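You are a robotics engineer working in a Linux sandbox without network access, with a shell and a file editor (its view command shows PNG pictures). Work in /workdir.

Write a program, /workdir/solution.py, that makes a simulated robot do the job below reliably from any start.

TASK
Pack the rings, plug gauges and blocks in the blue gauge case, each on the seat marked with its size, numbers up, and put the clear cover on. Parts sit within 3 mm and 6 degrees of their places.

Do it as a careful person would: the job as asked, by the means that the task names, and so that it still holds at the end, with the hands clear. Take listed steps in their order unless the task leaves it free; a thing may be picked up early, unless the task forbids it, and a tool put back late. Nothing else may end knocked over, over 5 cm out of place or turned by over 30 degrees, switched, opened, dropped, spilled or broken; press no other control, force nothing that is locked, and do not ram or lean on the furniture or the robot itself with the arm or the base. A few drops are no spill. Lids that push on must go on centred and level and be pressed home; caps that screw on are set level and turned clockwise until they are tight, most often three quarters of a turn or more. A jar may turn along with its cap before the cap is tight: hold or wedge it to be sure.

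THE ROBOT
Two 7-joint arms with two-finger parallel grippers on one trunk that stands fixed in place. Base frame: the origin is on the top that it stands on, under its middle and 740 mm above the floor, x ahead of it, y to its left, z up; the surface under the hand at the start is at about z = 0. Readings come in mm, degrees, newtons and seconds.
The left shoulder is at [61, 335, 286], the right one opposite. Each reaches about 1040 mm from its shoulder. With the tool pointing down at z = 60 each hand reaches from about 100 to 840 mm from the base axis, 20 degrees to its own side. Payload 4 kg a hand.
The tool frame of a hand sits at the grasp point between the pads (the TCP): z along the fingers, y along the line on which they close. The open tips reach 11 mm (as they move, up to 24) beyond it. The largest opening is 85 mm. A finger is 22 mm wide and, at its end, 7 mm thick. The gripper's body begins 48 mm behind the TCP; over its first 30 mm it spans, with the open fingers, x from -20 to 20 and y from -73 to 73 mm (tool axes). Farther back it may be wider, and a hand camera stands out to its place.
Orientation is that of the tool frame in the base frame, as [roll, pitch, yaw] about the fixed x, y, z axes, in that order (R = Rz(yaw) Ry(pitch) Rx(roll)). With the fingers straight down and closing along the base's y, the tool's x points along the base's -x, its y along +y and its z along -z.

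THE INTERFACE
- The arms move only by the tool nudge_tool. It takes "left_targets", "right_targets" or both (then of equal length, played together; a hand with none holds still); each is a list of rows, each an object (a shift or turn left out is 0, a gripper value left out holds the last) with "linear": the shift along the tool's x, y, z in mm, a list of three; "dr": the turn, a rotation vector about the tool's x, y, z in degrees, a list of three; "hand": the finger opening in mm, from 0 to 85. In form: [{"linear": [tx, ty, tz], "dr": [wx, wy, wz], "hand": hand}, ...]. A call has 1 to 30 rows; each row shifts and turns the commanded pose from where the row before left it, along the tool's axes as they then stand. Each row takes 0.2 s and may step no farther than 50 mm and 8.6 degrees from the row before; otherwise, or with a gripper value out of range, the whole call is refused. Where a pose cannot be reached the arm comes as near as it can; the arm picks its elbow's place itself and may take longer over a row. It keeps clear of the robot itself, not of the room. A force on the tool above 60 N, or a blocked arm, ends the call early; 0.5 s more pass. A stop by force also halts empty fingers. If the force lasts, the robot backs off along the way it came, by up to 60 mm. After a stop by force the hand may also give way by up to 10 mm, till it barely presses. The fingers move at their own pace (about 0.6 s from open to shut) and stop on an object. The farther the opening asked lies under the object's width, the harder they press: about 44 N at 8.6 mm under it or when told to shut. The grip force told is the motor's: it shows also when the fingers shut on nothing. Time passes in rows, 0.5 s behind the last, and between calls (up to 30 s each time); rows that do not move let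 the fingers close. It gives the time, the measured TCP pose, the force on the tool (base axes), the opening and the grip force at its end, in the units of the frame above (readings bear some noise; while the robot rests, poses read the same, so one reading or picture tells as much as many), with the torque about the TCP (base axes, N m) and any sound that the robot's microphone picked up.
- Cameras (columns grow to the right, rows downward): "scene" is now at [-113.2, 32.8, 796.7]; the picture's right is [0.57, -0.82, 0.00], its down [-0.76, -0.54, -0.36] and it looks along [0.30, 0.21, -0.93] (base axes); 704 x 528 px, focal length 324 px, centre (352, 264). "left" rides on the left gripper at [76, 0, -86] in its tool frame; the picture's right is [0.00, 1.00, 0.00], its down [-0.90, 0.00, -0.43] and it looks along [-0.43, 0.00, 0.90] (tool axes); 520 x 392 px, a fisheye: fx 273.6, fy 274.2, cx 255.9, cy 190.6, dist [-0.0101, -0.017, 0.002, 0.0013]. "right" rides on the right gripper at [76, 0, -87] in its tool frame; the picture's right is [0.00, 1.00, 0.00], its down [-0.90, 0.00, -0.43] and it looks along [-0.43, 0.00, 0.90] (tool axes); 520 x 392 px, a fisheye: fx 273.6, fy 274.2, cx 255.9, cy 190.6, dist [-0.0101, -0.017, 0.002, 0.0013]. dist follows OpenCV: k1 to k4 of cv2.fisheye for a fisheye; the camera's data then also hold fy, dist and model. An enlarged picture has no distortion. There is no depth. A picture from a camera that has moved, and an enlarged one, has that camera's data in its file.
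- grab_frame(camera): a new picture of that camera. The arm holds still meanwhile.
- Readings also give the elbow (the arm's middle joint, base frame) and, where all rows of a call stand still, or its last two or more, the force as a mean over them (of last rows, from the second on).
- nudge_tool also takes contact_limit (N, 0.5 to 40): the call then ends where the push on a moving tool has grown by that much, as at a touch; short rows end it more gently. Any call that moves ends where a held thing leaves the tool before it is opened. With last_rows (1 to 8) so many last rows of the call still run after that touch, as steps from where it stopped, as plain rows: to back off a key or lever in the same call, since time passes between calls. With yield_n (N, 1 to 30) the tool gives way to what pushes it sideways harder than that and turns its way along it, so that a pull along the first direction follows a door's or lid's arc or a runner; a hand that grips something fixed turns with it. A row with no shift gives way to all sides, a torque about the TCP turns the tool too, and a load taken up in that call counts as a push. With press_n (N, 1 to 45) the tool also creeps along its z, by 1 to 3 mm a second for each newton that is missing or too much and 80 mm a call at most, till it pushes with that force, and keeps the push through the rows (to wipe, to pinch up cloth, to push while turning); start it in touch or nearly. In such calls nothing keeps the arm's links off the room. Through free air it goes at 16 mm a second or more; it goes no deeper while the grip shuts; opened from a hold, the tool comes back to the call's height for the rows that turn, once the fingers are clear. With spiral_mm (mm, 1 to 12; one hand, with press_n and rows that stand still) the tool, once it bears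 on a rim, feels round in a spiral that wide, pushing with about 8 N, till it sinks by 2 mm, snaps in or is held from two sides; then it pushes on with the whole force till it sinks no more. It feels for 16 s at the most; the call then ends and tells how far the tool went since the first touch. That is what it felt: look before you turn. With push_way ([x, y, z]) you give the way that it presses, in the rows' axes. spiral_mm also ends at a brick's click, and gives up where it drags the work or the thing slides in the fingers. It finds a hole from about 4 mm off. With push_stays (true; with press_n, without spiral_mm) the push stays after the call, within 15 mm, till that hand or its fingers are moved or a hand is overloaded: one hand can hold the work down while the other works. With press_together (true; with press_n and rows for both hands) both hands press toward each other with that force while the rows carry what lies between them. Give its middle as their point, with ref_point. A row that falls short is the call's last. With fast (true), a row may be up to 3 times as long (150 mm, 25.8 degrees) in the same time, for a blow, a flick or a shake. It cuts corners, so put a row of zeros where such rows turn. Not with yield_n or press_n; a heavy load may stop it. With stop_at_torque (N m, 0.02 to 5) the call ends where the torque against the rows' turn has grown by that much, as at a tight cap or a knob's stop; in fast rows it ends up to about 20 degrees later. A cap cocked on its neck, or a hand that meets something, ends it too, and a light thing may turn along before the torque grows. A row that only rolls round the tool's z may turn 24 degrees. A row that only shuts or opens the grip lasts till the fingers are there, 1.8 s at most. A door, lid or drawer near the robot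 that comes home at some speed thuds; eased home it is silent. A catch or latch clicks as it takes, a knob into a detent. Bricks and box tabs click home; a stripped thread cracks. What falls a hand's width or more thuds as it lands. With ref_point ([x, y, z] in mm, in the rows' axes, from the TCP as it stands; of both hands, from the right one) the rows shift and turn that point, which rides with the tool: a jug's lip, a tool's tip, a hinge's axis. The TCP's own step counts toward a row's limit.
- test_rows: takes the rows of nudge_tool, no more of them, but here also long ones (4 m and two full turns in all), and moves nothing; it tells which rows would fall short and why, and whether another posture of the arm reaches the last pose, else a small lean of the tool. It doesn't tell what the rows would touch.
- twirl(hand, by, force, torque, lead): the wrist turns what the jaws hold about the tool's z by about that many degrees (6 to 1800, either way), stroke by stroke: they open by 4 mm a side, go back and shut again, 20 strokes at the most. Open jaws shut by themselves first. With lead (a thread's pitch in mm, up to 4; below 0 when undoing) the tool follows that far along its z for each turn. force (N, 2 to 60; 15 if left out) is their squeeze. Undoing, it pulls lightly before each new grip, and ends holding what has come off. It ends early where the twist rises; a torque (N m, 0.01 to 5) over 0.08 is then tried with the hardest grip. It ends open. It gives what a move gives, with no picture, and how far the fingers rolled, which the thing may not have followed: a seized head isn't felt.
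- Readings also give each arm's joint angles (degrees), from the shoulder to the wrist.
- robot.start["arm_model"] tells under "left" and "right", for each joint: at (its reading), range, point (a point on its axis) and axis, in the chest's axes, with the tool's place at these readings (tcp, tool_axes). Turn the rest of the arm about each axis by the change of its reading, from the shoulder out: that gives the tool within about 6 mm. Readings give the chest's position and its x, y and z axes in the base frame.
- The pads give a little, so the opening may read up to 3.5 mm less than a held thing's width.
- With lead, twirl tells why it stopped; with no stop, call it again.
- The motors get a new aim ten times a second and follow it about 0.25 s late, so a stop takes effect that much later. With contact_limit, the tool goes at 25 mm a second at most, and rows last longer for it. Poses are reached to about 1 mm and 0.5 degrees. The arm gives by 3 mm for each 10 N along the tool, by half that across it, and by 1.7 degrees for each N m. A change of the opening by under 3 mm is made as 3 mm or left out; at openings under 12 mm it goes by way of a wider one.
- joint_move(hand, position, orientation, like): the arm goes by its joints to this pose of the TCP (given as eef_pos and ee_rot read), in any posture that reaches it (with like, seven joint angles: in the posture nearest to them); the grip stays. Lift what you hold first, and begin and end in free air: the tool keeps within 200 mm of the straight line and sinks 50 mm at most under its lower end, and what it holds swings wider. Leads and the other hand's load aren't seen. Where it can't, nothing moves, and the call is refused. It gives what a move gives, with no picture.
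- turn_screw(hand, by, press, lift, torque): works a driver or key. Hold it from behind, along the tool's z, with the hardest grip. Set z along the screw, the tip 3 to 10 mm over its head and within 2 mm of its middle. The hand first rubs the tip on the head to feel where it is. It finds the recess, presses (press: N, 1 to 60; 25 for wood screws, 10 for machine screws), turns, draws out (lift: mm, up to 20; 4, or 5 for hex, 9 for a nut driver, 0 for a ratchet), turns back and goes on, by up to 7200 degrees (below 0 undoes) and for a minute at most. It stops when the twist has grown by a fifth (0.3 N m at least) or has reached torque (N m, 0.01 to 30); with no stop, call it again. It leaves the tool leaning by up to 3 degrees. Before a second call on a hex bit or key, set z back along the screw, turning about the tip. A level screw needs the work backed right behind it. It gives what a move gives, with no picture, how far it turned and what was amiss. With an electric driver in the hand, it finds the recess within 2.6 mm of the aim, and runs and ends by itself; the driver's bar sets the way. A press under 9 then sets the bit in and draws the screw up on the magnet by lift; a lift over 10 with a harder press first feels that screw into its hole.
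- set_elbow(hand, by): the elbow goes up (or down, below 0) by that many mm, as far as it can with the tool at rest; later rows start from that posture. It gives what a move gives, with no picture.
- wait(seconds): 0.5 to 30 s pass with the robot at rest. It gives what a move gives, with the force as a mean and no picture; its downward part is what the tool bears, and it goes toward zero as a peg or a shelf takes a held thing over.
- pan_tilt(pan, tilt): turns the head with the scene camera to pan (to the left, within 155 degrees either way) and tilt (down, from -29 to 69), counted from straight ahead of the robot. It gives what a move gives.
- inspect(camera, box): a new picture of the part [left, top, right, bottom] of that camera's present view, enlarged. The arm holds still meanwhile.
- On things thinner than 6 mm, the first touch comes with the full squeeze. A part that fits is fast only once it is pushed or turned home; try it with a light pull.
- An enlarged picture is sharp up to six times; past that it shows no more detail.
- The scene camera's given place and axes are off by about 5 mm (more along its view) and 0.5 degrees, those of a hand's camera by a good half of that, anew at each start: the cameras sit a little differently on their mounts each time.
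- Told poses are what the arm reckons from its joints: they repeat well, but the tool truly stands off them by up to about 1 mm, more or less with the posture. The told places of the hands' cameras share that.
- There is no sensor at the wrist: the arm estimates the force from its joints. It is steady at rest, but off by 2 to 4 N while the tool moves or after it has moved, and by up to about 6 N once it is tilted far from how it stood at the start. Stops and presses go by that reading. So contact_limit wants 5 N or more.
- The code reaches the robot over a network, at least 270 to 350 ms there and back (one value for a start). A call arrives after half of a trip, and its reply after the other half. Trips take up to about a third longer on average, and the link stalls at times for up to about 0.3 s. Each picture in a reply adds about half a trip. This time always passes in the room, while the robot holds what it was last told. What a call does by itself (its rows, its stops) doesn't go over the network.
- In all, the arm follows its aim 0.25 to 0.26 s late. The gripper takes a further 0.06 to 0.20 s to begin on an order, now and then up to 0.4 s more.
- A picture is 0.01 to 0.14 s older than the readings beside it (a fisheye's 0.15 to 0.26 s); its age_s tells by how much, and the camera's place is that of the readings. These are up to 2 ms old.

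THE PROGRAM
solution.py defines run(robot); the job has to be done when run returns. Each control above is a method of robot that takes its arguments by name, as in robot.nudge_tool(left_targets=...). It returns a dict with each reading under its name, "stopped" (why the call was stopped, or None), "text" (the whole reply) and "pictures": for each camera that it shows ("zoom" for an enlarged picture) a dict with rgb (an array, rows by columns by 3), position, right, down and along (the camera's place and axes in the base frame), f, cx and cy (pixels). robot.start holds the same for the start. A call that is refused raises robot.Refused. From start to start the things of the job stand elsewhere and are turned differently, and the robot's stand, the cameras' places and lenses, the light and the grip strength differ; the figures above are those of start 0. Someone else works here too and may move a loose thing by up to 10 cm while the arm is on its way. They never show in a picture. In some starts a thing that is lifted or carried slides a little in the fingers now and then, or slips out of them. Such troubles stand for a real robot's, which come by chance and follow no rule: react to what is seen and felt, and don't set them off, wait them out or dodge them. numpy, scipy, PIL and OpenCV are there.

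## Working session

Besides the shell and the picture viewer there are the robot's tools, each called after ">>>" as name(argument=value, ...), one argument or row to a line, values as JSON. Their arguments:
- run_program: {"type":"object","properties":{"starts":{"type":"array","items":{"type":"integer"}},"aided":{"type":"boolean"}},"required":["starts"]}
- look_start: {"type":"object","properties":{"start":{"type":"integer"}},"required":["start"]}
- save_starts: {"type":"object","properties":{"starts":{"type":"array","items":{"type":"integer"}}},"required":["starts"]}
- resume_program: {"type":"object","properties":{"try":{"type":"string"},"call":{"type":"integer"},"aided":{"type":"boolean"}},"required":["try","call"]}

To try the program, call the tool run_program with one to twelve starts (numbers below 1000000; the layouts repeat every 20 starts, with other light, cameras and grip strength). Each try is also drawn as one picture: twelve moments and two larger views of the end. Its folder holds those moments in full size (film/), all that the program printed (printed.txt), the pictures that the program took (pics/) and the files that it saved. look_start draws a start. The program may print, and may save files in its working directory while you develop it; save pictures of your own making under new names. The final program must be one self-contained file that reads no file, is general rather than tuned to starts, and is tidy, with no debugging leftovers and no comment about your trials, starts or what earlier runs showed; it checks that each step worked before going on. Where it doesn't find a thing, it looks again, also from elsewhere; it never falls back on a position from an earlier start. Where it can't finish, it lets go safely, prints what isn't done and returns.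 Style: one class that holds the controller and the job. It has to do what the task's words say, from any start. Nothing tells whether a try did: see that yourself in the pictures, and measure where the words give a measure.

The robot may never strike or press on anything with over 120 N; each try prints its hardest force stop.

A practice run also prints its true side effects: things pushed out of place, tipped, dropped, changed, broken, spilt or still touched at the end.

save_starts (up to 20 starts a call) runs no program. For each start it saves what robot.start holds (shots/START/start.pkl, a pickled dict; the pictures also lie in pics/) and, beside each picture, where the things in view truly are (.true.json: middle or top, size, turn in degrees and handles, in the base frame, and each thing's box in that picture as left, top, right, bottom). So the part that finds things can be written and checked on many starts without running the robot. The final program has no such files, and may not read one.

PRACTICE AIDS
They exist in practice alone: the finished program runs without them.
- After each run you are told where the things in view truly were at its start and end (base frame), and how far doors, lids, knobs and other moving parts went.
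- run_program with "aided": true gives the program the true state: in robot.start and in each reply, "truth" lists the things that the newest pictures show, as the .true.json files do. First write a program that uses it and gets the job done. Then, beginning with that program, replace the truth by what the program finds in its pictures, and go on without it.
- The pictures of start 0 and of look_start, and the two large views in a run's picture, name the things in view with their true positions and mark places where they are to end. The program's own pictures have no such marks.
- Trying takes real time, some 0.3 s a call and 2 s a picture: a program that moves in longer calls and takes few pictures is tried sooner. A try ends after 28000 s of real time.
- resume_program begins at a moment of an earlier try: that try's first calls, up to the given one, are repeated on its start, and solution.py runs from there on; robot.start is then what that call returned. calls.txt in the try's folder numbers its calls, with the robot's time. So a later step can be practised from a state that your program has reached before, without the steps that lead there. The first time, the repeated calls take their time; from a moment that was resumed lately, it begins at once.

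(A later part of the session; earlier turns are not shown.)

```bash
cd /workdir && cat src/p3_find.py
```

```text
# ---------------------------------------------------------------- finding things in a picture

def filled(view, pixels):
    """A mask of the convex hull of the pixels."""
    mask = np.zeros(view.rgb.shape[:2], np.uint8)
    return cv2.fillConvexPoly(mask, cv2.convexHull(np.int32(np.clip(pixels, -3000, 3000).round())), 1) > 0


def patches(mask, least):
    """The pixels of each connected patch of the mask that has more than so many."""
    mask = cv2.morphologyEx(np.uint8(mask), cv2.MORPH_OPEN, np.ones((2, 2)))
    _, labels, stats, _ = cv2.connectedComponentsWithStats(mask)
    return [np.argwhere(labels == k)[:, ::-1] for k in np.flatnonzero(stats[:, cv2.CC_STAT_AREA] > least) if k]


def open_ground(view):
    """A mask of the pixels that show the green table, or things on it, with no part of the robot in the way."""
    rows, columns = view.rgb.shape[:2]
    pixels = np.stack(np.meshgrid(np.arange(1.5, columns, 4), np.arange(1.5, rows, 4)), -1)
    points = on_level(view, pixels.reshape(-1, 2), 30)
    free = in_work_area(points) & in_frame(view, pixels.reshape(-1, 2), 0)
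    free[free] = ~hidden(view.pose[:3, 3], points[free], placed(np.eye(4), view.fingers, 2) + view.screens)
    free = cv2.resize(np.uint8(free.reshape(pixels.shape[:2])), (columns, rows), interpolation=cv2.INTER_NEAREST) > 0
    table = patches((colour_mask(view, "table") | colour_mask(view, "case")) & free, 0.01 * free.size)
    return free & filled(view, np.vstack(table)) if table else free & False


def silhouette(view, thing):
    return project(view, apply(thing.pose, outline_of(thing)))


def guesses(view, kind, pixels):
    """Things that, standing on the table, might show as this patch."""
    rise = {"plug": 44, "ring": 10, "block": 19, "stand": 21, "cover": 92, "case": 34}[kind]
    points = on_level(view, pixels[::1 + len(pixels) // 1500], rise)[:, :2]
    middle, (length, width), angle = cv2.minAreaRect(np.float32(points))
    if width > length:
        length, width, angle = width, length, angle + 90
    pose = shift(*middle) @ turn(z=angle)
    if kind == "plug":
        tops = on_level(view, pixels, HEIGHT["plug"])[:, :2]
        outward = unit(tops.mean(0) - view.pose[:2, 3])
        brim = tops.mean(0) + outward * ((tops - tops.mean(0)) @ outward).max()
        found = [(size, shift(*brim - outward * grip_width(kind, size) / 2)) for size in (None, 20)]
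    elif kind == "ring":
        found = [(size, shift(*middle)) for size, outside in RING_OUTSIDE.items() if outside > width - 12]
    elif kind == "block":
        found = [(size, pose) for size in (40, 55)]
    elif kind == "case":
        found = [(None, pose @ turn(z=quarter)) for quarter in (0, 90)]
    else:
        spare = {"stand": 210, "cover": 70}[kind] - length
        found = [(None, pose @ shift(x=x)) for x in ((-spare / 2, spare / 2) if spare > 12 else (0,))]
    return [new_thing(kind, size, pose) for size, pose in found]


def settle(view, thing, reach):
    """The thing slid and turned on what it rests on, till it matches the view."""
    spins = thing.kind not in ("plug", "ring") or lean(thing.pose) > 45
    depth = LOCKED if thing.kind in PARTS else view.accuracy * norm(view.pose[:3, 3] - thing.pose[:3, 3])
    seen = fit([view], thing, [reach, reach, depth, LOCKED, LOCKED, 8 if spins else LOCKED], reach)
    seen.pose[2, 3] = thing.pose[2, 3]
    return seen


def area_of(view, pixels):
    return len(pixels) * pixel_size(view, on_level(view, pixels.mean(0), 30)[0]) ** 2


def explain(view, ground, kinds, pixels, platforms):
    """The thing of one of these kinds, standing clear of the platforms, that best accounts for the patch, or None."""
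    shape, best, best_merit = filled(view, pixels) & ground, None, 0.35
    for kind in kinds:
        for guess in guesses(view, kind, pixels) if PATCH_AREA[kind][0] < area_of(view, pixels) < PATCH_AREA[kind][1] else []:
            thing = settle(view, guess, 9 if kind in PARTS else 16)
            drawn = filled(view, silhouette(view, thing)) & ground
            merit = thing.score * min(1, (drawn & shape).sum() / (drawn | shape).sum() + 0.25)
            if merit > best_merit and (kind not in PARTS or clearance(point_of(thing.pose, z=8)[None], platforms + TRUNK)[0] > 0):
                best, best_merit = thing, merit
    return best if best and best.score > LEAST_SCORE[best.kind] and best.seen >= LEAST_MARKS[best.kind] else None


def without(mask, view, things):
    """The mask less what these things cover: of the case only its posts, and of the cover its handle."""
    for thing in things:
        solids = solids_of(thing.kind, thing.size)
        pieces = {"case": [[post] for post in solids[2:]], "cover": [solids[1:]]}.get(thing.kind, [solids])
        for points in (apply(thing.pose, surface(piece)) for piece in pieces):
            if in_frame(view, project(view, points.mean(0)[None]), -60)[0]:
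                mask = mask & (cv2.dilate(np.uint8(filled(view, project(view, points))), np.ones((7, 7))) == 0)
    return mask


def sightings(view, families, platforms, known):
    """The things that the view shows standing on the table, but for the known ones."""
    ground, found = open_ground(view), []
    for kinds in families:
        mask = without(colour_mask(view, kinds[0]) & ground, view, [t for t in known if t.kind in kinds])
        for pixels in sorted(patches(mask, 12), key=len, reverse=True):
            thing = mask[pixels[:, 1], pixels[:, 0]].mean() > 0.5 and explain(view, ground, kinds, pixels, platforms)
            if thing:
                found.append(thing)
                mask = without(mask, view, [thing]) & (thing.kind != "case")
    return found


def glimpses(view, kind, things):
    """The middles of the patches that may be a thing of that kind, and that none of the things accounts for."""
    lookalikes = {"plug": ("plug",), "block": ("block", "stand", "case", "plug")}.get(kind, ("ring", "cover"))
    mask = without(colour_mask(view, kind) & open_ground(view), view, [t for t in things if t.kind in lookalikes])
    return [pixels.mean(0) for pixels in patches(mask, 12) if PATCH_AREA[kind][0] < area_of(view, pixels) < PATCH_AREA[kind][1]]


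def off_ray(view, pixel):
    """The matrix that gives, from a point's place relative to the eye, its offset from the ray through that pixel."""
    ray = unit(on_level(view, pixel, 0)[0] - view.pose[:3, 3])
    return np.eye(3) - np.outer(ray, ray)


def triangulate(views, kind, things, near):
    """The point near this one at which the views glimpse a thing of that kind."""
    def offset(view, across, point):
        return norm(across @ (point - view.pose[:3, 3]))

    rays = [[off_ray(view, pixel) for pixel in glimpses(view, kind, things)] for view in views]
    best, least = near, np.inf
    for first, across in [(view, across) for view, some in zip(views, rays) for across in some]:
        for z in range(8, 150, 8):
            point = near - across @ (near - first.pose[:3, 3])
            point = first.pose[:3, 3] + (point - first.pose[:3, 3]) * (z - first.pose[2, 3]) / (point[2] - first.pose[2, 3])
            gaps = [min([offset(view, other, point) for other in some] + [14]) for view, some in zip(views, rays)]
            cost = sum(gaps) + 0.15 * norm(point[:2] - near[:2]) + 0.02 * abs(z - near[2])
            if cost < least and norm(point[:2] - near[:2]) < 60:
                best, least = point, cost
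    return best


def unlikeliness(thing, supports):
    """A cost for a pose in which the thing would float, or sink into what it rests on."""
    return 0.015 * np.clip(abs(clearance(apply(thing.pose, skin_of(thing)), supports).min()) - 2.5, 0, 10)


def however_it_lies(views, kind, sizes, middle, supports):
    """The thing of that kind, about that middle, that best matches the views."""
    pitches = {"plug": (0, 45, 90), "ring": (0, 25, 55, 85), "block": (0, 90), "cover": (0,)}[kind]
    free, fits = [6, 6, 6, 15, 15, 15], []
    for size, pitch in product(sizes, pitches):
        for yaw in range(0, 180, 30) if kind in ("block", "cover") else range(0, 360 if pitch else 1, 45):
            guess = new_thing(kind, size, turn(z=yaw) @ turn(y=pitch), "measured")
            guess.pose[:3, 3] = middle - middle_of(guess)
            fits.append(fit(views, guess, free, 11))
    fits = [fit(views, thing, free, 4) for thing in sorted(fits, key=lambda t: -t.score)[:8]]
    if kind == "plug":
        fits = [changed(thing, pose=pose) for thing in fits for pose in turnovers(thing) if lean(pose) < 115]
    best = max(fits, key=lambda t: t.score - unlikeliness(t, supports) + 0.2 * steeliness(views, t))
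    return squared_up(views, best)


def steeliness(views, thing):
    """How much steel the views show where a toppled plug has its pin, less how much they show beyond its head."""
    if thing.kind != "plug" or lean(thing.pose) < 60:
        return 0.0
    shares = []
    for heights in (np.arange(5, 20), np.arange(70, 85)):
        points = apply(thing.pose, np.outer(heights, [0, 0, 1]))
        shares.append(np.mean([sample(np.float32(colour_mask(view, "block")), project(view, points)) * in_sight(view, points)
                               for view in views]))
    return shares[0] - shares[1]


def squared_up(views, thing):
    """The thing with one of its axes plumb if it is nearly so, and if it is round, with its y level."""
    rotation, middle = thing.pose[:3, :3], middle_of(thing)
    if thing.kind in ("plug", "ring"):
        rotation = (turn(z=np.degrees(np.arctan2(rotation[1, 2], rotation[0, 2]))) @ turn(y=lean(thing.pose)))[:3, :3]
    axis = abs(rotation[2]).argmax()
    up = rotation[:, axis] * np.sign(rotation[2, axis])
    plumb = up[2] > np.cos(np.radians(6 if thing.kind == "plug" and axis < 2 else 4))
    pose = np.eye(4)
    pose[:3, :3] = Rotation.align_vectors([[0, 0, 1]], [up])[0].as_matrix() @ rotation if plumb else rotation
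    pose[:3, 3] = middle - middle_of(changed(thing, pose=pose))
    return fit(views, changed(thing, pose=pose), [2, 2, 2, LOCKED, LOCKED, 2], 3)


def is_gone(view, thing, others):
    """Whether the view shows the thing's place, and nothing of its colour there but the others."""
    corners = apply(thing.pose, outline_of(thing))
    size = pixel_size(view, corners.mean(0))
    if size > 2 or in_sight(view, corners, grow=3).mean() < 0.9:
        return False
    shape = filled(view, project(view, corners))
    around = cv2.distanceTransform(np.uint8(~shape), cv2.DIST_L2, 3) <= thing.doubt / size
    return without(colour_mask(view, thing.kind) & around, view, others).sum() < 0.15 * shape.sum()


def right_way_round(view, case):
    """The case, or the case turned by half a turn: whichever has bright posts where its posts belong."""
    posts = [(x, y, POST_TOP) for (kind, _), (x, y, _) in SEATS.items() if kind == "ring"]
    poses = [case.pose, case.pose @ turn(z=180)]
    return changed(case, pose=max(poses, key=lambda p: sample(tone(view, "print"), project(view, apply(p, posts))).sum()))


def camera_mount(views, cases):
    """How a hand's camera truly sits, and the case's pose, from the case as fitted to several views."""
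    start = shift(*np.mean([case.pose[:2, 3] for case in cases], 0)) @ turn(z=heading(cases[0].pose))
    marks = [case.marks[0][case.marks[0][:, 6] > 1] for case in cases]
    spread = np.r_[5, 5, 8, 0.5, 0.5, 0.5, 20, 20, 5, np.full(3 * len(views), 0.35)]

    def solution(values):
        return screw(values[:6]), shift(*values[6:8]) @ start @ turn(z=values[8])

    def errors(values):
        mount, pose = solution(values)
        offsets = values[9:].reshape(-1, 3)
        return np.concatenate([misses(changed(view, pose=shift(*offset) @ view.told @ mount), m, pose) / 0.25
                               for view, offset, m in zip(views, offsets, marks)] + [values / spread])

    return solution(least_squares(errors, np.zeros(len(spread)), loss="soft_l1", f_scale=2).x)
```

```bash
cd /workdir && cat src/p4_plan.py && sed -n 1,420p src/p5_job.py
```

```text
# ---------------------------------------------------------------- grips and what they cost

def shapes(things, margin=1.0):
    """The solids of the things, widened by that share of the doubt about their places."""
    widening = margin * np.array([1, 1, 0])
    return [s for t in things for s in placed(t.pose, solids_of(t.kind, t.size), t.doubt * widening)]


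def likenesses(kind, pose):
    """The poses in which a thing of that kind is the same as in this one, and has its y as level."""
    spins = kind in ("plug", "ring") and abs(pose[2, 2]) > 0.999
    return np.array([pose @ turn(z=angle) for angle in range(0, 360, 15 if spins else 180)])


def attitudes(thing):
    """The poses in which the thing can rest on the table: upright, on its side and upside down."""
    rolls = {"cover": [turn()], "plug": [turn(), turn(y=90)], "ring": [turn(), turn(y=90), turn(y=180)],
             "block": [turn(), turn(x=90), turn(x=180)]}[thing.kind]
    return [shift(z=-bottom_of(changed(thing, pose=pose))) @ pose for pose in rolls]


def lift_of(thing):
    """How far the thing has to rise straight up before it is free of what it rests on."""
    return 10 if stands_on_table(thing) else 75 if thing.kind == "cover" else 25


def steepness(angle):
    return (angle / 32) ** 2 + abs(angle) / 50


def seating_grips(thing):
    """Ways to hold an upright thing that leave the fingers clear of its seat, the plainest first.

    A grip has the tool's pose in the thing's frame, and the thing's poses that it goes with."""
    line, floor = GRIP_LINE[thing.kind]
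    found = []
    for tilt, yaw in product((0, 15, -15, 30, -30, 45, -45, 60, -60), (0, 90) if thing.kind == "block" else (0,)):
        width = thing.size if yaw else grip_width(thing.kind, thing.size)
        sine, cosine = abs(np.sin(np.radians(tilt))), np.cos(np.radians(tilt))
        depth = min(23, (line - floor - 11 * sine) / cosine)
        found.append(Record(pose=shift(z=line) @ pointing_down(yaw, tilt) @ shift(z=depth - fingertip(width)),
                            width=width, poses=likenesses(thing.kind, thing.pose), cost=steepness(tilt) + yaw / 225))
    return sorted(found, key=lambda grip: grip.cost)


def pinches(thing):
    """Where the pads can close on a part: a frame whose y runs from pad to pad, the width and the points of contact."""
    if thing.kind == "plug":
        found = [(shift(z=41), grip_width("plug", thing.size), 0, 11), (shift(z=31) @ turn(x=90), 62, 4, 4)]
    elif thing.kind == "ring":
        found = [(shift(z=8), RING_OUTSIDE[thing.size], 0, 7)]
    else:
        found = [(shift(z=10) @ way, width, 9, 9) for way, width in ((turn(), 20), (turn(x=90), 20), (turn(z=90), thing.size))]
    grid = np.array(list(product(np.linspace(-1, 1, 9), [0], np.linspace(-1, 1, 9))))
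    return [(frame, width, apply(frame, grid * [x, 0, z])) for frame, width, x, z in found]


def turning_grips(thing, attitude):
    """Ways to hold a part, however it lies, that also let it be set on the table in that attitude."""
    found, alike, floor = [], likenesses(thing.kind, thing.pose), bottom_of(thing)
    for (frame, width, contact), tilt, roll in product(pinches(thing), range(0, 360, 15), (0, 180)):
        aim = frame @ turn(y=tilt) @ turn(z=roll)
        poses = alike[lean(alike @ aim) > 117]
        if not len(poses) or lean(attitude @ aim) < 117:
            continue
        tools = np.array([*shift(z=-floor) @ poses, attitude]) @ aim
        x, _, z = apply(inv(aim), contact).T
        for side in (0, 5, -5, 10, -10):
            heights = apply(tools, rectangle(11, width / 2 + 7, 0) + [side, 0, 0])[..., 2].min(1)
            deepest = min(12, ((heights - 1.5) / -tools[:, 2, 2]).min())
            for depth in (deepest, deepest - 4):
                share = np.mean((abs(x - side) < 11) & (z < depth - 1))
                if share > 0.25:
                    cost = steepness(180 - lean(tools).min()) + 3 * (1 - share) + abs(side) / 30
                    found.append(Record(pose=aim @ shift(side, 0, depth - fingertip(width)), width=width, poses=poses, cost=cost))
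    return sorted(found, key=lambda grip: grip.cost)


def crowding(gaps, least, ample):
    """A cost that grows as the gaps shrink from ample to least, and is infinite below that."""
    return np.where(gaps < least, np.inf, 3 * np.clip((ample - gaps) / (ample - least), 0, 1) ** 2)


def hand_cost(tools, opening, obstacles, ground):
    """For each way (a row of tool poses), how close the hand comes to things; its tips may skim the ground."""
    fingers = apply(tools, finger_points(round(opening)))
    gaps = np.minimum(clearance(fingers, obstacles, 15).min((1, 2)),
                      clearance(apply(tools, WRIST_POINTS), obstacles + ground, 21).min((1, 2)) - 6)
    return np.where(clearance(fingers, ground, 5).min((1, 2)) > 0.5, crowding(gaps, 2.5, 14), np.inf)


def arm_cost(arm, tools, obstacles):
    """For each way, the cost of the arm's best posture from its first pose to its last, and the last joint angles."""
    swivels = (0, 50, -50)
    first, reached = (np.concatenate(parts) for parts in zip(*(posture(arm, tools[:, 0], s) for s in swivels)))
    last, reached_last = inverse(arm, np.tile(tools[:, -1], (len(swivels), 1, 1)), first, 5)
    cost = np.where(reached & reached_last, np.maximum(strain(arm, first), strain(arm, last)), np.inf)
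    for joints in (first, last):
        _, points, _ = forward(arm, joints)
        shares = np.linspace(0, 1, 7)[:, None]
        bones = np.concatenate([points[:, a, None] + shares * (points[:, b] - points[:, a])[:, None]
                                for a, b in ((2, 3), (3, 5), (5, 6))], 1)
        cost = cost + 0.5 * crowding(clearance(bones, obstacles, 90).min(1) - 46, 6, 40)
    cost = (cost + abs(first[:, 2]) / 60).reshape(len(swivels), -1)
    best = cost.argmin(0), np.arange(len(tools))
    return cost[best], last.reshape(len(swivels), -1, 7)[best]


class GaugePacker:
    """Moves the arms, keeps track of the things on the table and does the job.

    A step that does not work out raises RuntimeError; the job then takes stock and tries again."""

    def __init__(self, robot):
        self.robot, self.readings = robot, robot.start
        self.arms = {hand: arm_of(robot.start, hand) for hand in HANDS}
        self.aims = {hand: self.tool(hand) for hand in HANDS}
        self.gains = dict.fromkeys(HANDS + ("scene",), np.ones(3, np.float32))
        self.lenses = {hand: view_of(robot.start["pictures"][hand], np.eye(4), 1) for hand in HANDS}
        for hand, lens in self.lenses.items():
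            lens.pose = inv(self.tool(hand)) @ lens.told
        self.mounts = {}  # for each calibrated camera, how it sits off its told pose
        self.numbers = {}  # for each plug size, its marking on the case
        self.hand = None  # the hand at work, while the other is parked
        self.things, self.current, self.load = [], None, None
        self.barred = []  # the tool poses that a hand failed to get to
        self.dismissed = []  # the places where a supposed thing turned out not to be
        self.unseen = np.zeros((0, 3))  # the places on the table that no picture has shown
        self.not_found = set()  # the kinds that were short after the last search

    # ------------------------------------------------------------ readings and plain moves

    def call(self, name, **arguments):
        reply = getattr(self.robot, name)(**arguments)
        if "left_eef_pos" in reply:
            self.readings = reply
        return reply

    def tool(self, hand=None):
        hand = hand or self.hand
        pose = shift(*self.readings[hand + "_eef_pos"])
        pose[:3, :3] = Rotation.from_euler("xyz", self.readings[hand + "_ee_rot"], degrees=True).as_matrix()
        return pose

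    def joints(self, hand=None):
        return np.array(self.readings[(hand or self.hand) + "_joint angles"], float)

    def opening(self):
        return self.readings[self.hand + "_grip_width"]

    def is_near(self, hand, pose):
        distance, angle = apart(self.aims[hand], pose)
        return distance < 30 and angle < 10

    def has_slipped(self):
        return self.load and self.readings[self.load.hand + "_grip_width"] < self.load.width - 5

    def check_grip(self):
        if self.has_slipped():
            raise RuntimeError(f"the {self.load.thing.kind} slipped out of the fingers")

    def play(self, poses, opening=None, **options):
        """Steps the working hand through the poses, and tells whether it got to the last."""
        rows = rows_of(self.aims[self.hand], poses, opening)
        for first in range(0, len(rows), 30):
            reply = self.call("nudge_tool", **{self.hand + "_targets": rows[first:first + 30]}, **options)
            if reply["stopped"]:
                break
        distance, angle = apart(self.tool(), poses[-1])
        on_aim = distance < 2 and angle < 1.2 and not reply["stopped"]
        self.aims[self.hand] = poses[-1] if on_aim else self.tool()
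        self.check_grip()
        return distance < 6 and angle < 3 and not reply["stopped"]

    def glide(self, poses, opening=None, step=45):
        """Goes through free air in straight lines, pausing at sharp corners and at the end."""
        corners = [self.aims[self.hand]] + list(poses)
        steps = []
        for before, corner, after in zip(corners, corners[1:], corners[2:] + [None]):
            steps += steps_along(before, [corner], step, 8.3)
            if after is None or unit((corner - before)[:3, 3]) @ unit((after - corner)[:3, 3]) < 0.6:
                steps.append(corner)
        if self.play(steps, opening):
            return
        if self.readings["stopped"] or apart(self.tool(), poses[-1])[0] > 15 or not self.play([poses[-1]] * 2):
            raise RuntimeError(f"the {self.hand} hand did not get there ({self.readings['stopped'] or 'out of reach'})")

    def feel(self, pose, limit, step=5):
        """Goes slowly to the pose, or till the hand meets something; tells whether it got there."""
        return self.play(steps_along(self.aims[self.hand], [pose], step, 1), contact_limit=limit)

    def set_fingers(self, opening):
        self.play([self.aims[self.hand]], opening)

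    def verdict(self, hand, poses, opening):
        rows = rows_of(self.aims[hand], list(poses), opening)
        try:
            return self.call("test_rows", **{hand + "_targets": rows})["text"]
        except self.robot.Refused as refusal:
            return str(refusal)

    def can_follow(self, poses, opening):
        return "every row is in reach" in self.verdict(self.hand, poses, opening)

    def can_reach(self, hand, pose, opening):
        """Asks the robot whether some posture reaches the pose, and remembers it if none does."""
        verdict = self.verdict(hand, [pose], opening)
        if "every row is in reach" in verdict or "another posture of the arm reaches" in verdict:
            return True
        self.barred.append((hand, pose))
        return False

    # ------------------------------------------------------------ travel

    def obstacles(self, *leave_out):
        return TRUNK + shapes(t for t in self.things if not among(t, leave_out))

    def cargo(self, opening):
        """Points on the hand and on what it holds, in the tool's frame."""
        points = [finger_points(round(opening)), WRIST_POINTS]
        if self.load:
            points.append(apply(self.load.pose, skin_of(self.load.thing)))
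        return np.vstack(points)

    def routes(self, goal, joints, opening, raised):
        """Ways to the goal that clear everything, the lowest first.

        They swing the way the joints would, with the shoulder raised by that angle on the way."""
        start, now, cargo = self.aims[self.hand], self.joints(), self.cargo(opening)
        obstacles = self.obstacles() + [TABLE]

        def bottom(pose):
            return apply(pose, cargo)[:, 2].min()

        def gap(poses):
            return clearance(apply(np.array(poses), cargo), obstacles, 20).min()

        shares = np.linspace(0, 1, int(abs(joints - now).max() / 24) + 2)
        shares = np.r_[0, shares, 1] if raised else shares
        postures = now + shares[:, None] * (joints - now) - [0, raised, 0, 0, 0, 0, 0]
        swing = [start, *forward(self.arms[self.hand], postures)[0][1:-1], goal]
        bottoms = np.array([bottom(pose) for pose in swing])
        needed = min(13, 0.85 * gap([start, goal]))
        distance, angle = apart(start, goal)
        if not raised and distance < 70 and angle < 20 and gap(steps_along(start, [goal], 15, 5)) > needed:
            yield [goal]
        if lean(np.array(swing)).min() < 110:
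            return
        for floor, bulge in product((76, 97, 120, 170, 250), (0, 130)):
            heights = np.maximum(floor, bottoms if raised else bottoms[0] + shares * (bottoms[-1] - bottoms[0]))
            route = [shift(bulge * np.sin(np.pi * share), 0, rise) @ pose
                     for pose, share, rise in zip(swing, shares, heights - bottoms)]
            route = route[int(heights[0] < bottoms[0] + 0.01):] + [goal] * int(heights[-1] > bottoms[-1] + 0.01)
            if gap(steps_along(start, route, 25, 12)) > needed:
                yield route

    def travel(self, goal, joints, opening=None, onward=()):
        """Brings the hand to the goal, in a posture from which it can go on through the onward poses."""
        widest = max(opening or 0, self.opening())
        for raised in (0, 18, 32):
            for route in islice(self.routes(goal, joints, widest, raised), 2):
                if self.can_follow(route + list(onward), opening):
                    self.glide(route, opening, 30 if self.load else 45)
                    return True
        return self.swing_over(goal, joints, opening, onward)

    def swing_over(self, goal, joints, opening, onward):
        """Travels by the joints, well above everything."""
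        cargo = self.cargo(max(opening or 0, self.opening()))
        rise, high = (shift(z=max(0, 175 - apply(pose, cargo)[:, 2].min())) @ pose for pose in (self.aims[self.hand], goal))
        ways = steps_along(self.aims[self.hand], [rise], 20, 9) + steps_along(goal, [high], 20, 9)
        if clearance(apply(np.array(ways), cargo), self.obstacles(), 20).min() < 2 or not self.can_follow([rise], None):
            return False
        self.glide([rise])
        try:
            self.call("joint_move", hand=self.hand, position=high[:3, 3].tolist(), like=joints.tolist(),
                      orientation=Rotation.from_matrix(high[:3, :3]).as_euler("xyz", degrees=True).tolist())
        except self.robot.Refused:
            return False
        self.aims[self.hand] = self.tool()
        self.check_grip()
        if not self.can_follow([goal, *onward], opening):
            return False
        self.glide([goal], opening)
        return True

    def park(self):
        """Takes the working hand out to its own side, where it looks down at that end of the table."""
        side = SIDE[self.hand]
        for x, y, z in ((400, 580, 320), (330, 620, 380)):
            goal = shift(x, side * y, z) @ pointing_down(side * 140, 0)
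            if self.travel(goal, posture(self.arms[self.hand], goal[None], 0)[0][0], None if self.load else 85):
                self.hand = None
                return
        raise RuntimeError(f"the {self.hand} arm found no way aside")

    def use(self, hand):
        if self.hand not in (None, hand):
            self.park()
        self.hand = hand

    # ------------------------------------------------------------ looking

    def look(self, camera=None, window=None):
        """A view of that camera or of the working hand's, enlarged if a window is given."""
        camera = camera or self.hand
        if window is None:
            picture = self.call("grab_frame", camera=camera)["pictures"][camera]
        else:
            picture = self.call("inspect", camera=camera, box=[int(edge) for edge in window])["pictures"]["zoom"]
        view = view_of(picture, self.mounts.get(camera, np.eye(4)), self.gains[camera])
        self.gains[camera] = view.gain
        view.accuracy = 0.016 if camera == "scene" else 0.006 if camera in self.mounts else 0.035
        view.screens = placed(np.eye(4), TRUNK, 4)
        for hand in HANDS:
            if hand == camera:
                view.fingers = placed(self.tool(hand), finger_solids(self.readings[hand + "_grip_width"]))
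                view.screens += links(self.arms[hand], self.joints(hand))[:1]
            else:
                view.screens += links(self.arms[hand], self.joints(hand))
        return view

    def close_up(self, points):
        """An enlarged view of these points by the working hand's camera."""
        lens = self.lenses[self.hand]
        pixels = project(changed(lens, pose=self.tool() @ lens.pose @ self.mounts.get(self.hand, np.eye(4))), points)
        limits = np.array(lens.rgb.shape[1::-1])
        half = np.clip(np.ptp(pixels, axis=0).max() / 2 + 12, 42, limits.min() / 2 - 1)
        middle = np.clip((pixels.min(0) + pixels.max(0)) / 2, half, limits - half)
        return self.look(window=np.r_[middle - half, middle + half])

    # ------------------------------------------------------------ keeping track of the things

    def all_of(self, kind, *states):
        return [t for t in self.things if t.kind == kind and (t.state in states or not states)]

    def in_state(self, *states):
        return [t for t in self.things if t.state in states]

    def certain(self):
        return self.in_state("loose", "measured", "packed")

    def missing(self):
        kinds = [t.kind for t in self.certain()] + ([self.load.thing.kind] if self.load else [])
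        return {kind for kind, count in COUNT.items() if kinds.count(kind) < count}

    def free_sizes(self, kind):
        return [size for part, size in SEATS if part == kind and all(t.size != size for t in self.all_of(kind, "packed"))]

    def case(self):
        return self.all_of("case")[0]

    def move_case(self, pose, doubt):
        """Notes where the case stands, and with it the parts in it."""
        case, pose = self.case(), shift(*pose[:2, 3]) @ turn(z=heading(pose))
        for thing in self.in_state("packed"):
            thing.pose = pose @ inv(case.pose) @ thing.pose
        case.pose, case.doubt = pose, doubt

    def platforms(self):
        return [s for s in shapes(self.all_of("case") + self.all_of("stand"), 0) if not s.round]

    def forget(self, thing):
        self.things = [t for t in self.things if t is not thing]

    def take_stock(self, view):
        """Brings the list of things up to date with what the view shows."""
        known, others, shown = self.in_state("measured", "packed"), self.in_state("loose", *UNSURE), []
        case_is_located = any(case.doubt < 2 for case in self.all_of("case"))
        for new in sightings(view, FAMILIES[case_is_located:], self.platforms(), known):
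            new.doubt = min(20, view.accuracy * norm(new.pose[:3, 3] - view.pose[:3, 3]) * max(1, 64 / new.seen) ** 2)
            new = right_way_round(view, new) if new.kind == "case" else new
            is_known = any(t.kind == new.kind and norm(middle_of(t) - middle_of(new)) < new.doubt + 10 for t in known)
            if not is_known and (new.kind not in PARTS or self.free_sizes(new.kind)):
                shown.append(self.merge(new, [t for t in others if t.kind == new.kind and not among(t, shown)]))
        blinds = self.platforms() + shapes([t for t in known if t.kind in PARTS], 0)
        for thing in others:
            if thing.state == "loose" and thing.kind not in ("case", "stand") and not among(thing, shown):
                if is_gone(changed(view, screens=view.screens + blinds), thing, shown):
                    self.forget(thing)
        if self.mounts:
            self.note_glimpses(view)
        wary = changed(view, screens=placed(np.eye(4), view.screens, 22))
        sharp = norm(self.unseen - view.pose[:3, 3], axis=1) / view.focal[0] < 2.2
        self.unseen = self.unseen[~(sharp & in_sight(wary, self.unseen, grow=8, margin=25))]

    def note_glimpses(self, view):
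        """Enters the patches that may be a missing thing, unless they have twice been found to be none."""
        for kind in sorted(self.missing() - {"case", "stand"}):
            for pixel in glimpses(view, kind, self.certain()):
                lead = new_thing(kind, min(self.free_sizes(kind), default=None), np.eye(4), "glimpsed")
                lead.pose[:2, 3] = on_level(view, pixel, middle_of(lead)[2])[0, :2]
                failures = sum(other == kind and norm(spot[:2] - lead.pose[:2, 3]) < 35 for other, spot in self.dismissed)
                if failures < 2 and all(norm(middle_of(t)[:2] - lead.pose[:2, 3]) > 45 for t in self.all_of(kind, *UNSURE)):
                    self.things.append(lead)

    def merge(self, new, twins):
        """Enters a sighting, as one of the twins if it is near enough; gives the entry."""
        old = min(twins, key=lambda t: norm(middle_of(t) - middle_of(new)), default=None)
        moved = old is None or norm(middle_of(old) - middle_of(new)) > old.doubt + new.doubt + 10
        if old is None or (moved and new.kind in PARTS):
            self.things.append(new)
            return new
        if new.kind == "case" and new.doubt < old.doubt:
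            self.move_case(new.pose, new.doubt)
        elif new.kind != "case" and (new.doubt < 1.5 * old.doubt or (moved and new.kind == "cover")):
            if new.kind != "plug" or grip_width("plug", old.size) != grip_width("plug", new.size):
                old.size = new.size
            old.pose, old.doubt = new.pose, new.doubt
        return old

    # ------------------------------------------------------------ finding and measuring

    def survey(self):
        """Looks over the whole table with the head camera, with both arms out of the way."""
        for hand in HANDS if not self.things else filter(None, [self.hand]):
            self.hand = hand
            self.park()
        x, y = np.meshgrid(np.arange(WORK_AREA[0] + 40, WORK_AREA[1], 40), np.arange(40 - WORK_AREA[2], WORK_AREA[2], 40))
        cells = np.c_[x.ravel(), y.ravel(), np.full(x.size, 15.0)]
        self.unseen = cells[clearance(cells, TRUNK) > 10]
        self.call("pan_tilt", pan=0, tilt=69)
        whole = self.look("scene")
        for y in (0, 330, -330):
            corners = project(whole, rectangle(400, 330, 0) + [270, y, 0])
            limits = whole.rgb.shape[1::-1]
            self.take_stock(self.look("scene", np.r_[corners.min(0).clip(0, limits), corners.max(0).clip(0, limits)]))
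        for hand in HANDS:
            if not self.all_of("cover"):
                self.take_stock(self.look(hand))

    def vantage(self, point, distance, hands=HANDS, shun=(), facing=None):
        """Brings a hand's camera to look at the point, and tells whether it did.

        The hand is not turned like the shunned poses, and sees a face that has the given normal."""
        tools = np.array([shift(*point) @ pointing_down(yaw, tilt) @ shift(z=-distance)
                          for tilt in (0, 20, -20, 40, -40, 55) for yaw in range(0, 360, 20)])
        base = ((180 - lean(tools)) / 30) ** 2 + hand_cost(tools[:, None], 85, self.obstacles(), [TABLE])
        for pose in shun:
            base += 8 * np.exp(-(norm(rotation_vector(inv(pose) @ tools), axis=1) / 55) ** 2)
        eyes = apply(tools, [self.lenses[HANDS[0]].pose[:3, 3]])[:, 0]
        base[hidden(point, eyes, placed(np.eye(4), TRUNK, 10))] = np.inf
        if facing is not None:
            base[unit(eyes - point) @ facing < 0.55] = np.inf
        options = []
        for hand in hands:
            costs, joints = self.reach_cost(hand, tools[:, None], self.obstacles())
            options += zip(base + costs + self.effort(hand, joints), [hand] * len(tools), tools, joints)
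        for cost, hand, tool, joints in sorted(options, key=lambda option: option[0])[:5]:
            if np.isfinite(cost):
                self.use(hand)
                if self.travel(tool, joints, 85):
                    return True
                self.barred.append((hand, tool))
        return False

    def good_look(self, point, distance, shun=(), facing=None):
        """A view of the point by a calibrated camera, or None if no hand gets there."""
        while self.vantage(point, distance, HANDS, shun, facing):
            if self.hand in self.mounts:
                return self.look()
            self.calibrate()
        return None

    def search(self):
        """Looks at the places that no picture has shown yet, till nothing is missing or there is a lead."""
        for _ in range(12):
            if not self.missing() or self.in_state(*UNSURE) or not len(self.unseen):
                break
            spot = self.unseen[norm(self.unseen[:, :2] - (300, 0), axis=1).argmin()]
            self.unseen = self.unseen[norm(self.unseen - spot, axis=1) > 45]
            if self.vantage(spot, 230):
                self.take_stock(self.look())

    def calibrate(self):
        """Finds how the working hand's camera sits, from three views of the case."""
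        views, cases, tools = [], [], []
        while len(views) < 3:
            if len(tools) > 5 or not self.vantage(point_of(self.case().pose, z=INSERT_TOP), 190, [self.hand], tools):
                raise RuntimeError(f"the {self.hand} camera got no good views of the case")
            tools.append(self.tool())
            view = self.look()
            case = fit([self.view_for(self.case(), view)], self.case(), [20, 20, 8, 1, 1, 4], 25)
            if (case.marks[0][:, 6] > 1).sum() >= 8:
                views.append(view)
                cases.append(case)
                self.learn_numbers(case.pose)
        self.mounts[self.hand], pose = camera_mount(views, cases)
        self.move_case(pose, 0.5)
        for view in views:
            self.take_stock(changed(view, pose=view.told @ self.mounts[self.hand], accuracy=0.006))

    def view_for(self, thing, view):
        """The view, knowing what hides this thing or blends with it."""
        others = [t for t in self.certain() if t.kind in PARTS and t is not thing]
        if self.load and self.load.thing.kind in PARTS and self.load.thing is not thing:
            others.append(changed(self.load.thing, pose=self.tool() @ self.load.pose, doubt=2))
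        screens = shapes([thing], 0)[2:] if thing.kind == "case" else placed(np.eye(4), self.platforms(), -1.5)
        return changed(view, screens=view.screens + screens + shapes(others, 0.5),
                       lookalikes=shapes([t for t in others if t.kind == thing.kind], 0.5))

    def learn_numbers(self, case_pose):
        """Keeps the markings of the plugs' seats, to compare the plugs' own numbers with."""
        labels = {size: case_pose @ shift(x, y, LABEL_TOP) for (kind, size), (x, y, _) in LABELS.items()
                  if kind == "plug" and size not in self.numbers}
        if labels:
            borders = {size: apply(pose, rectangle(15, 7.5, 0)) for size, pose in labels.items()}
            view = self.view_for(self.case(), self.close_up(np.vstack(list(borders.values()))))
            for size, pose in labels.items():
                text = glyphs(view, pose, 15, 7.5) if in_sight(view, borders[size], grow=2).all() else None
                if text is not None:
                    self.numbers[size] = text

    def read_number(self, plug):
        """The size that is printed on the plug, or None if it cannot be told."""
        view = self.close_up(apply(plug.pose, outline_of(plug)))
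        sharp = max((settle(view, changed(plug, size=size), 4) for size in (None, 20)), key=lambda t: t.score)
        radius = grip_width("plug", sharp.size) / 2 - 0.8
        text = glyphs(view, sharp.pose @ shift(z=HEIGHT["plug"]), radius, radius, radius)
        if text is None or len(self.numbers) < 4:
            return None
        likeness = {size: max((text * model).sum(), (text[::-1, ::-1] * model).sum()) for size, model in self.numbers.items()}
        second, best = sorted(likeness, key=likeness.get)[-2:]
        return best if likeness[best] > 0.7 and likeness[best] - likeness[second] > 0.03 else None

    def shows_number(self, thing):
```

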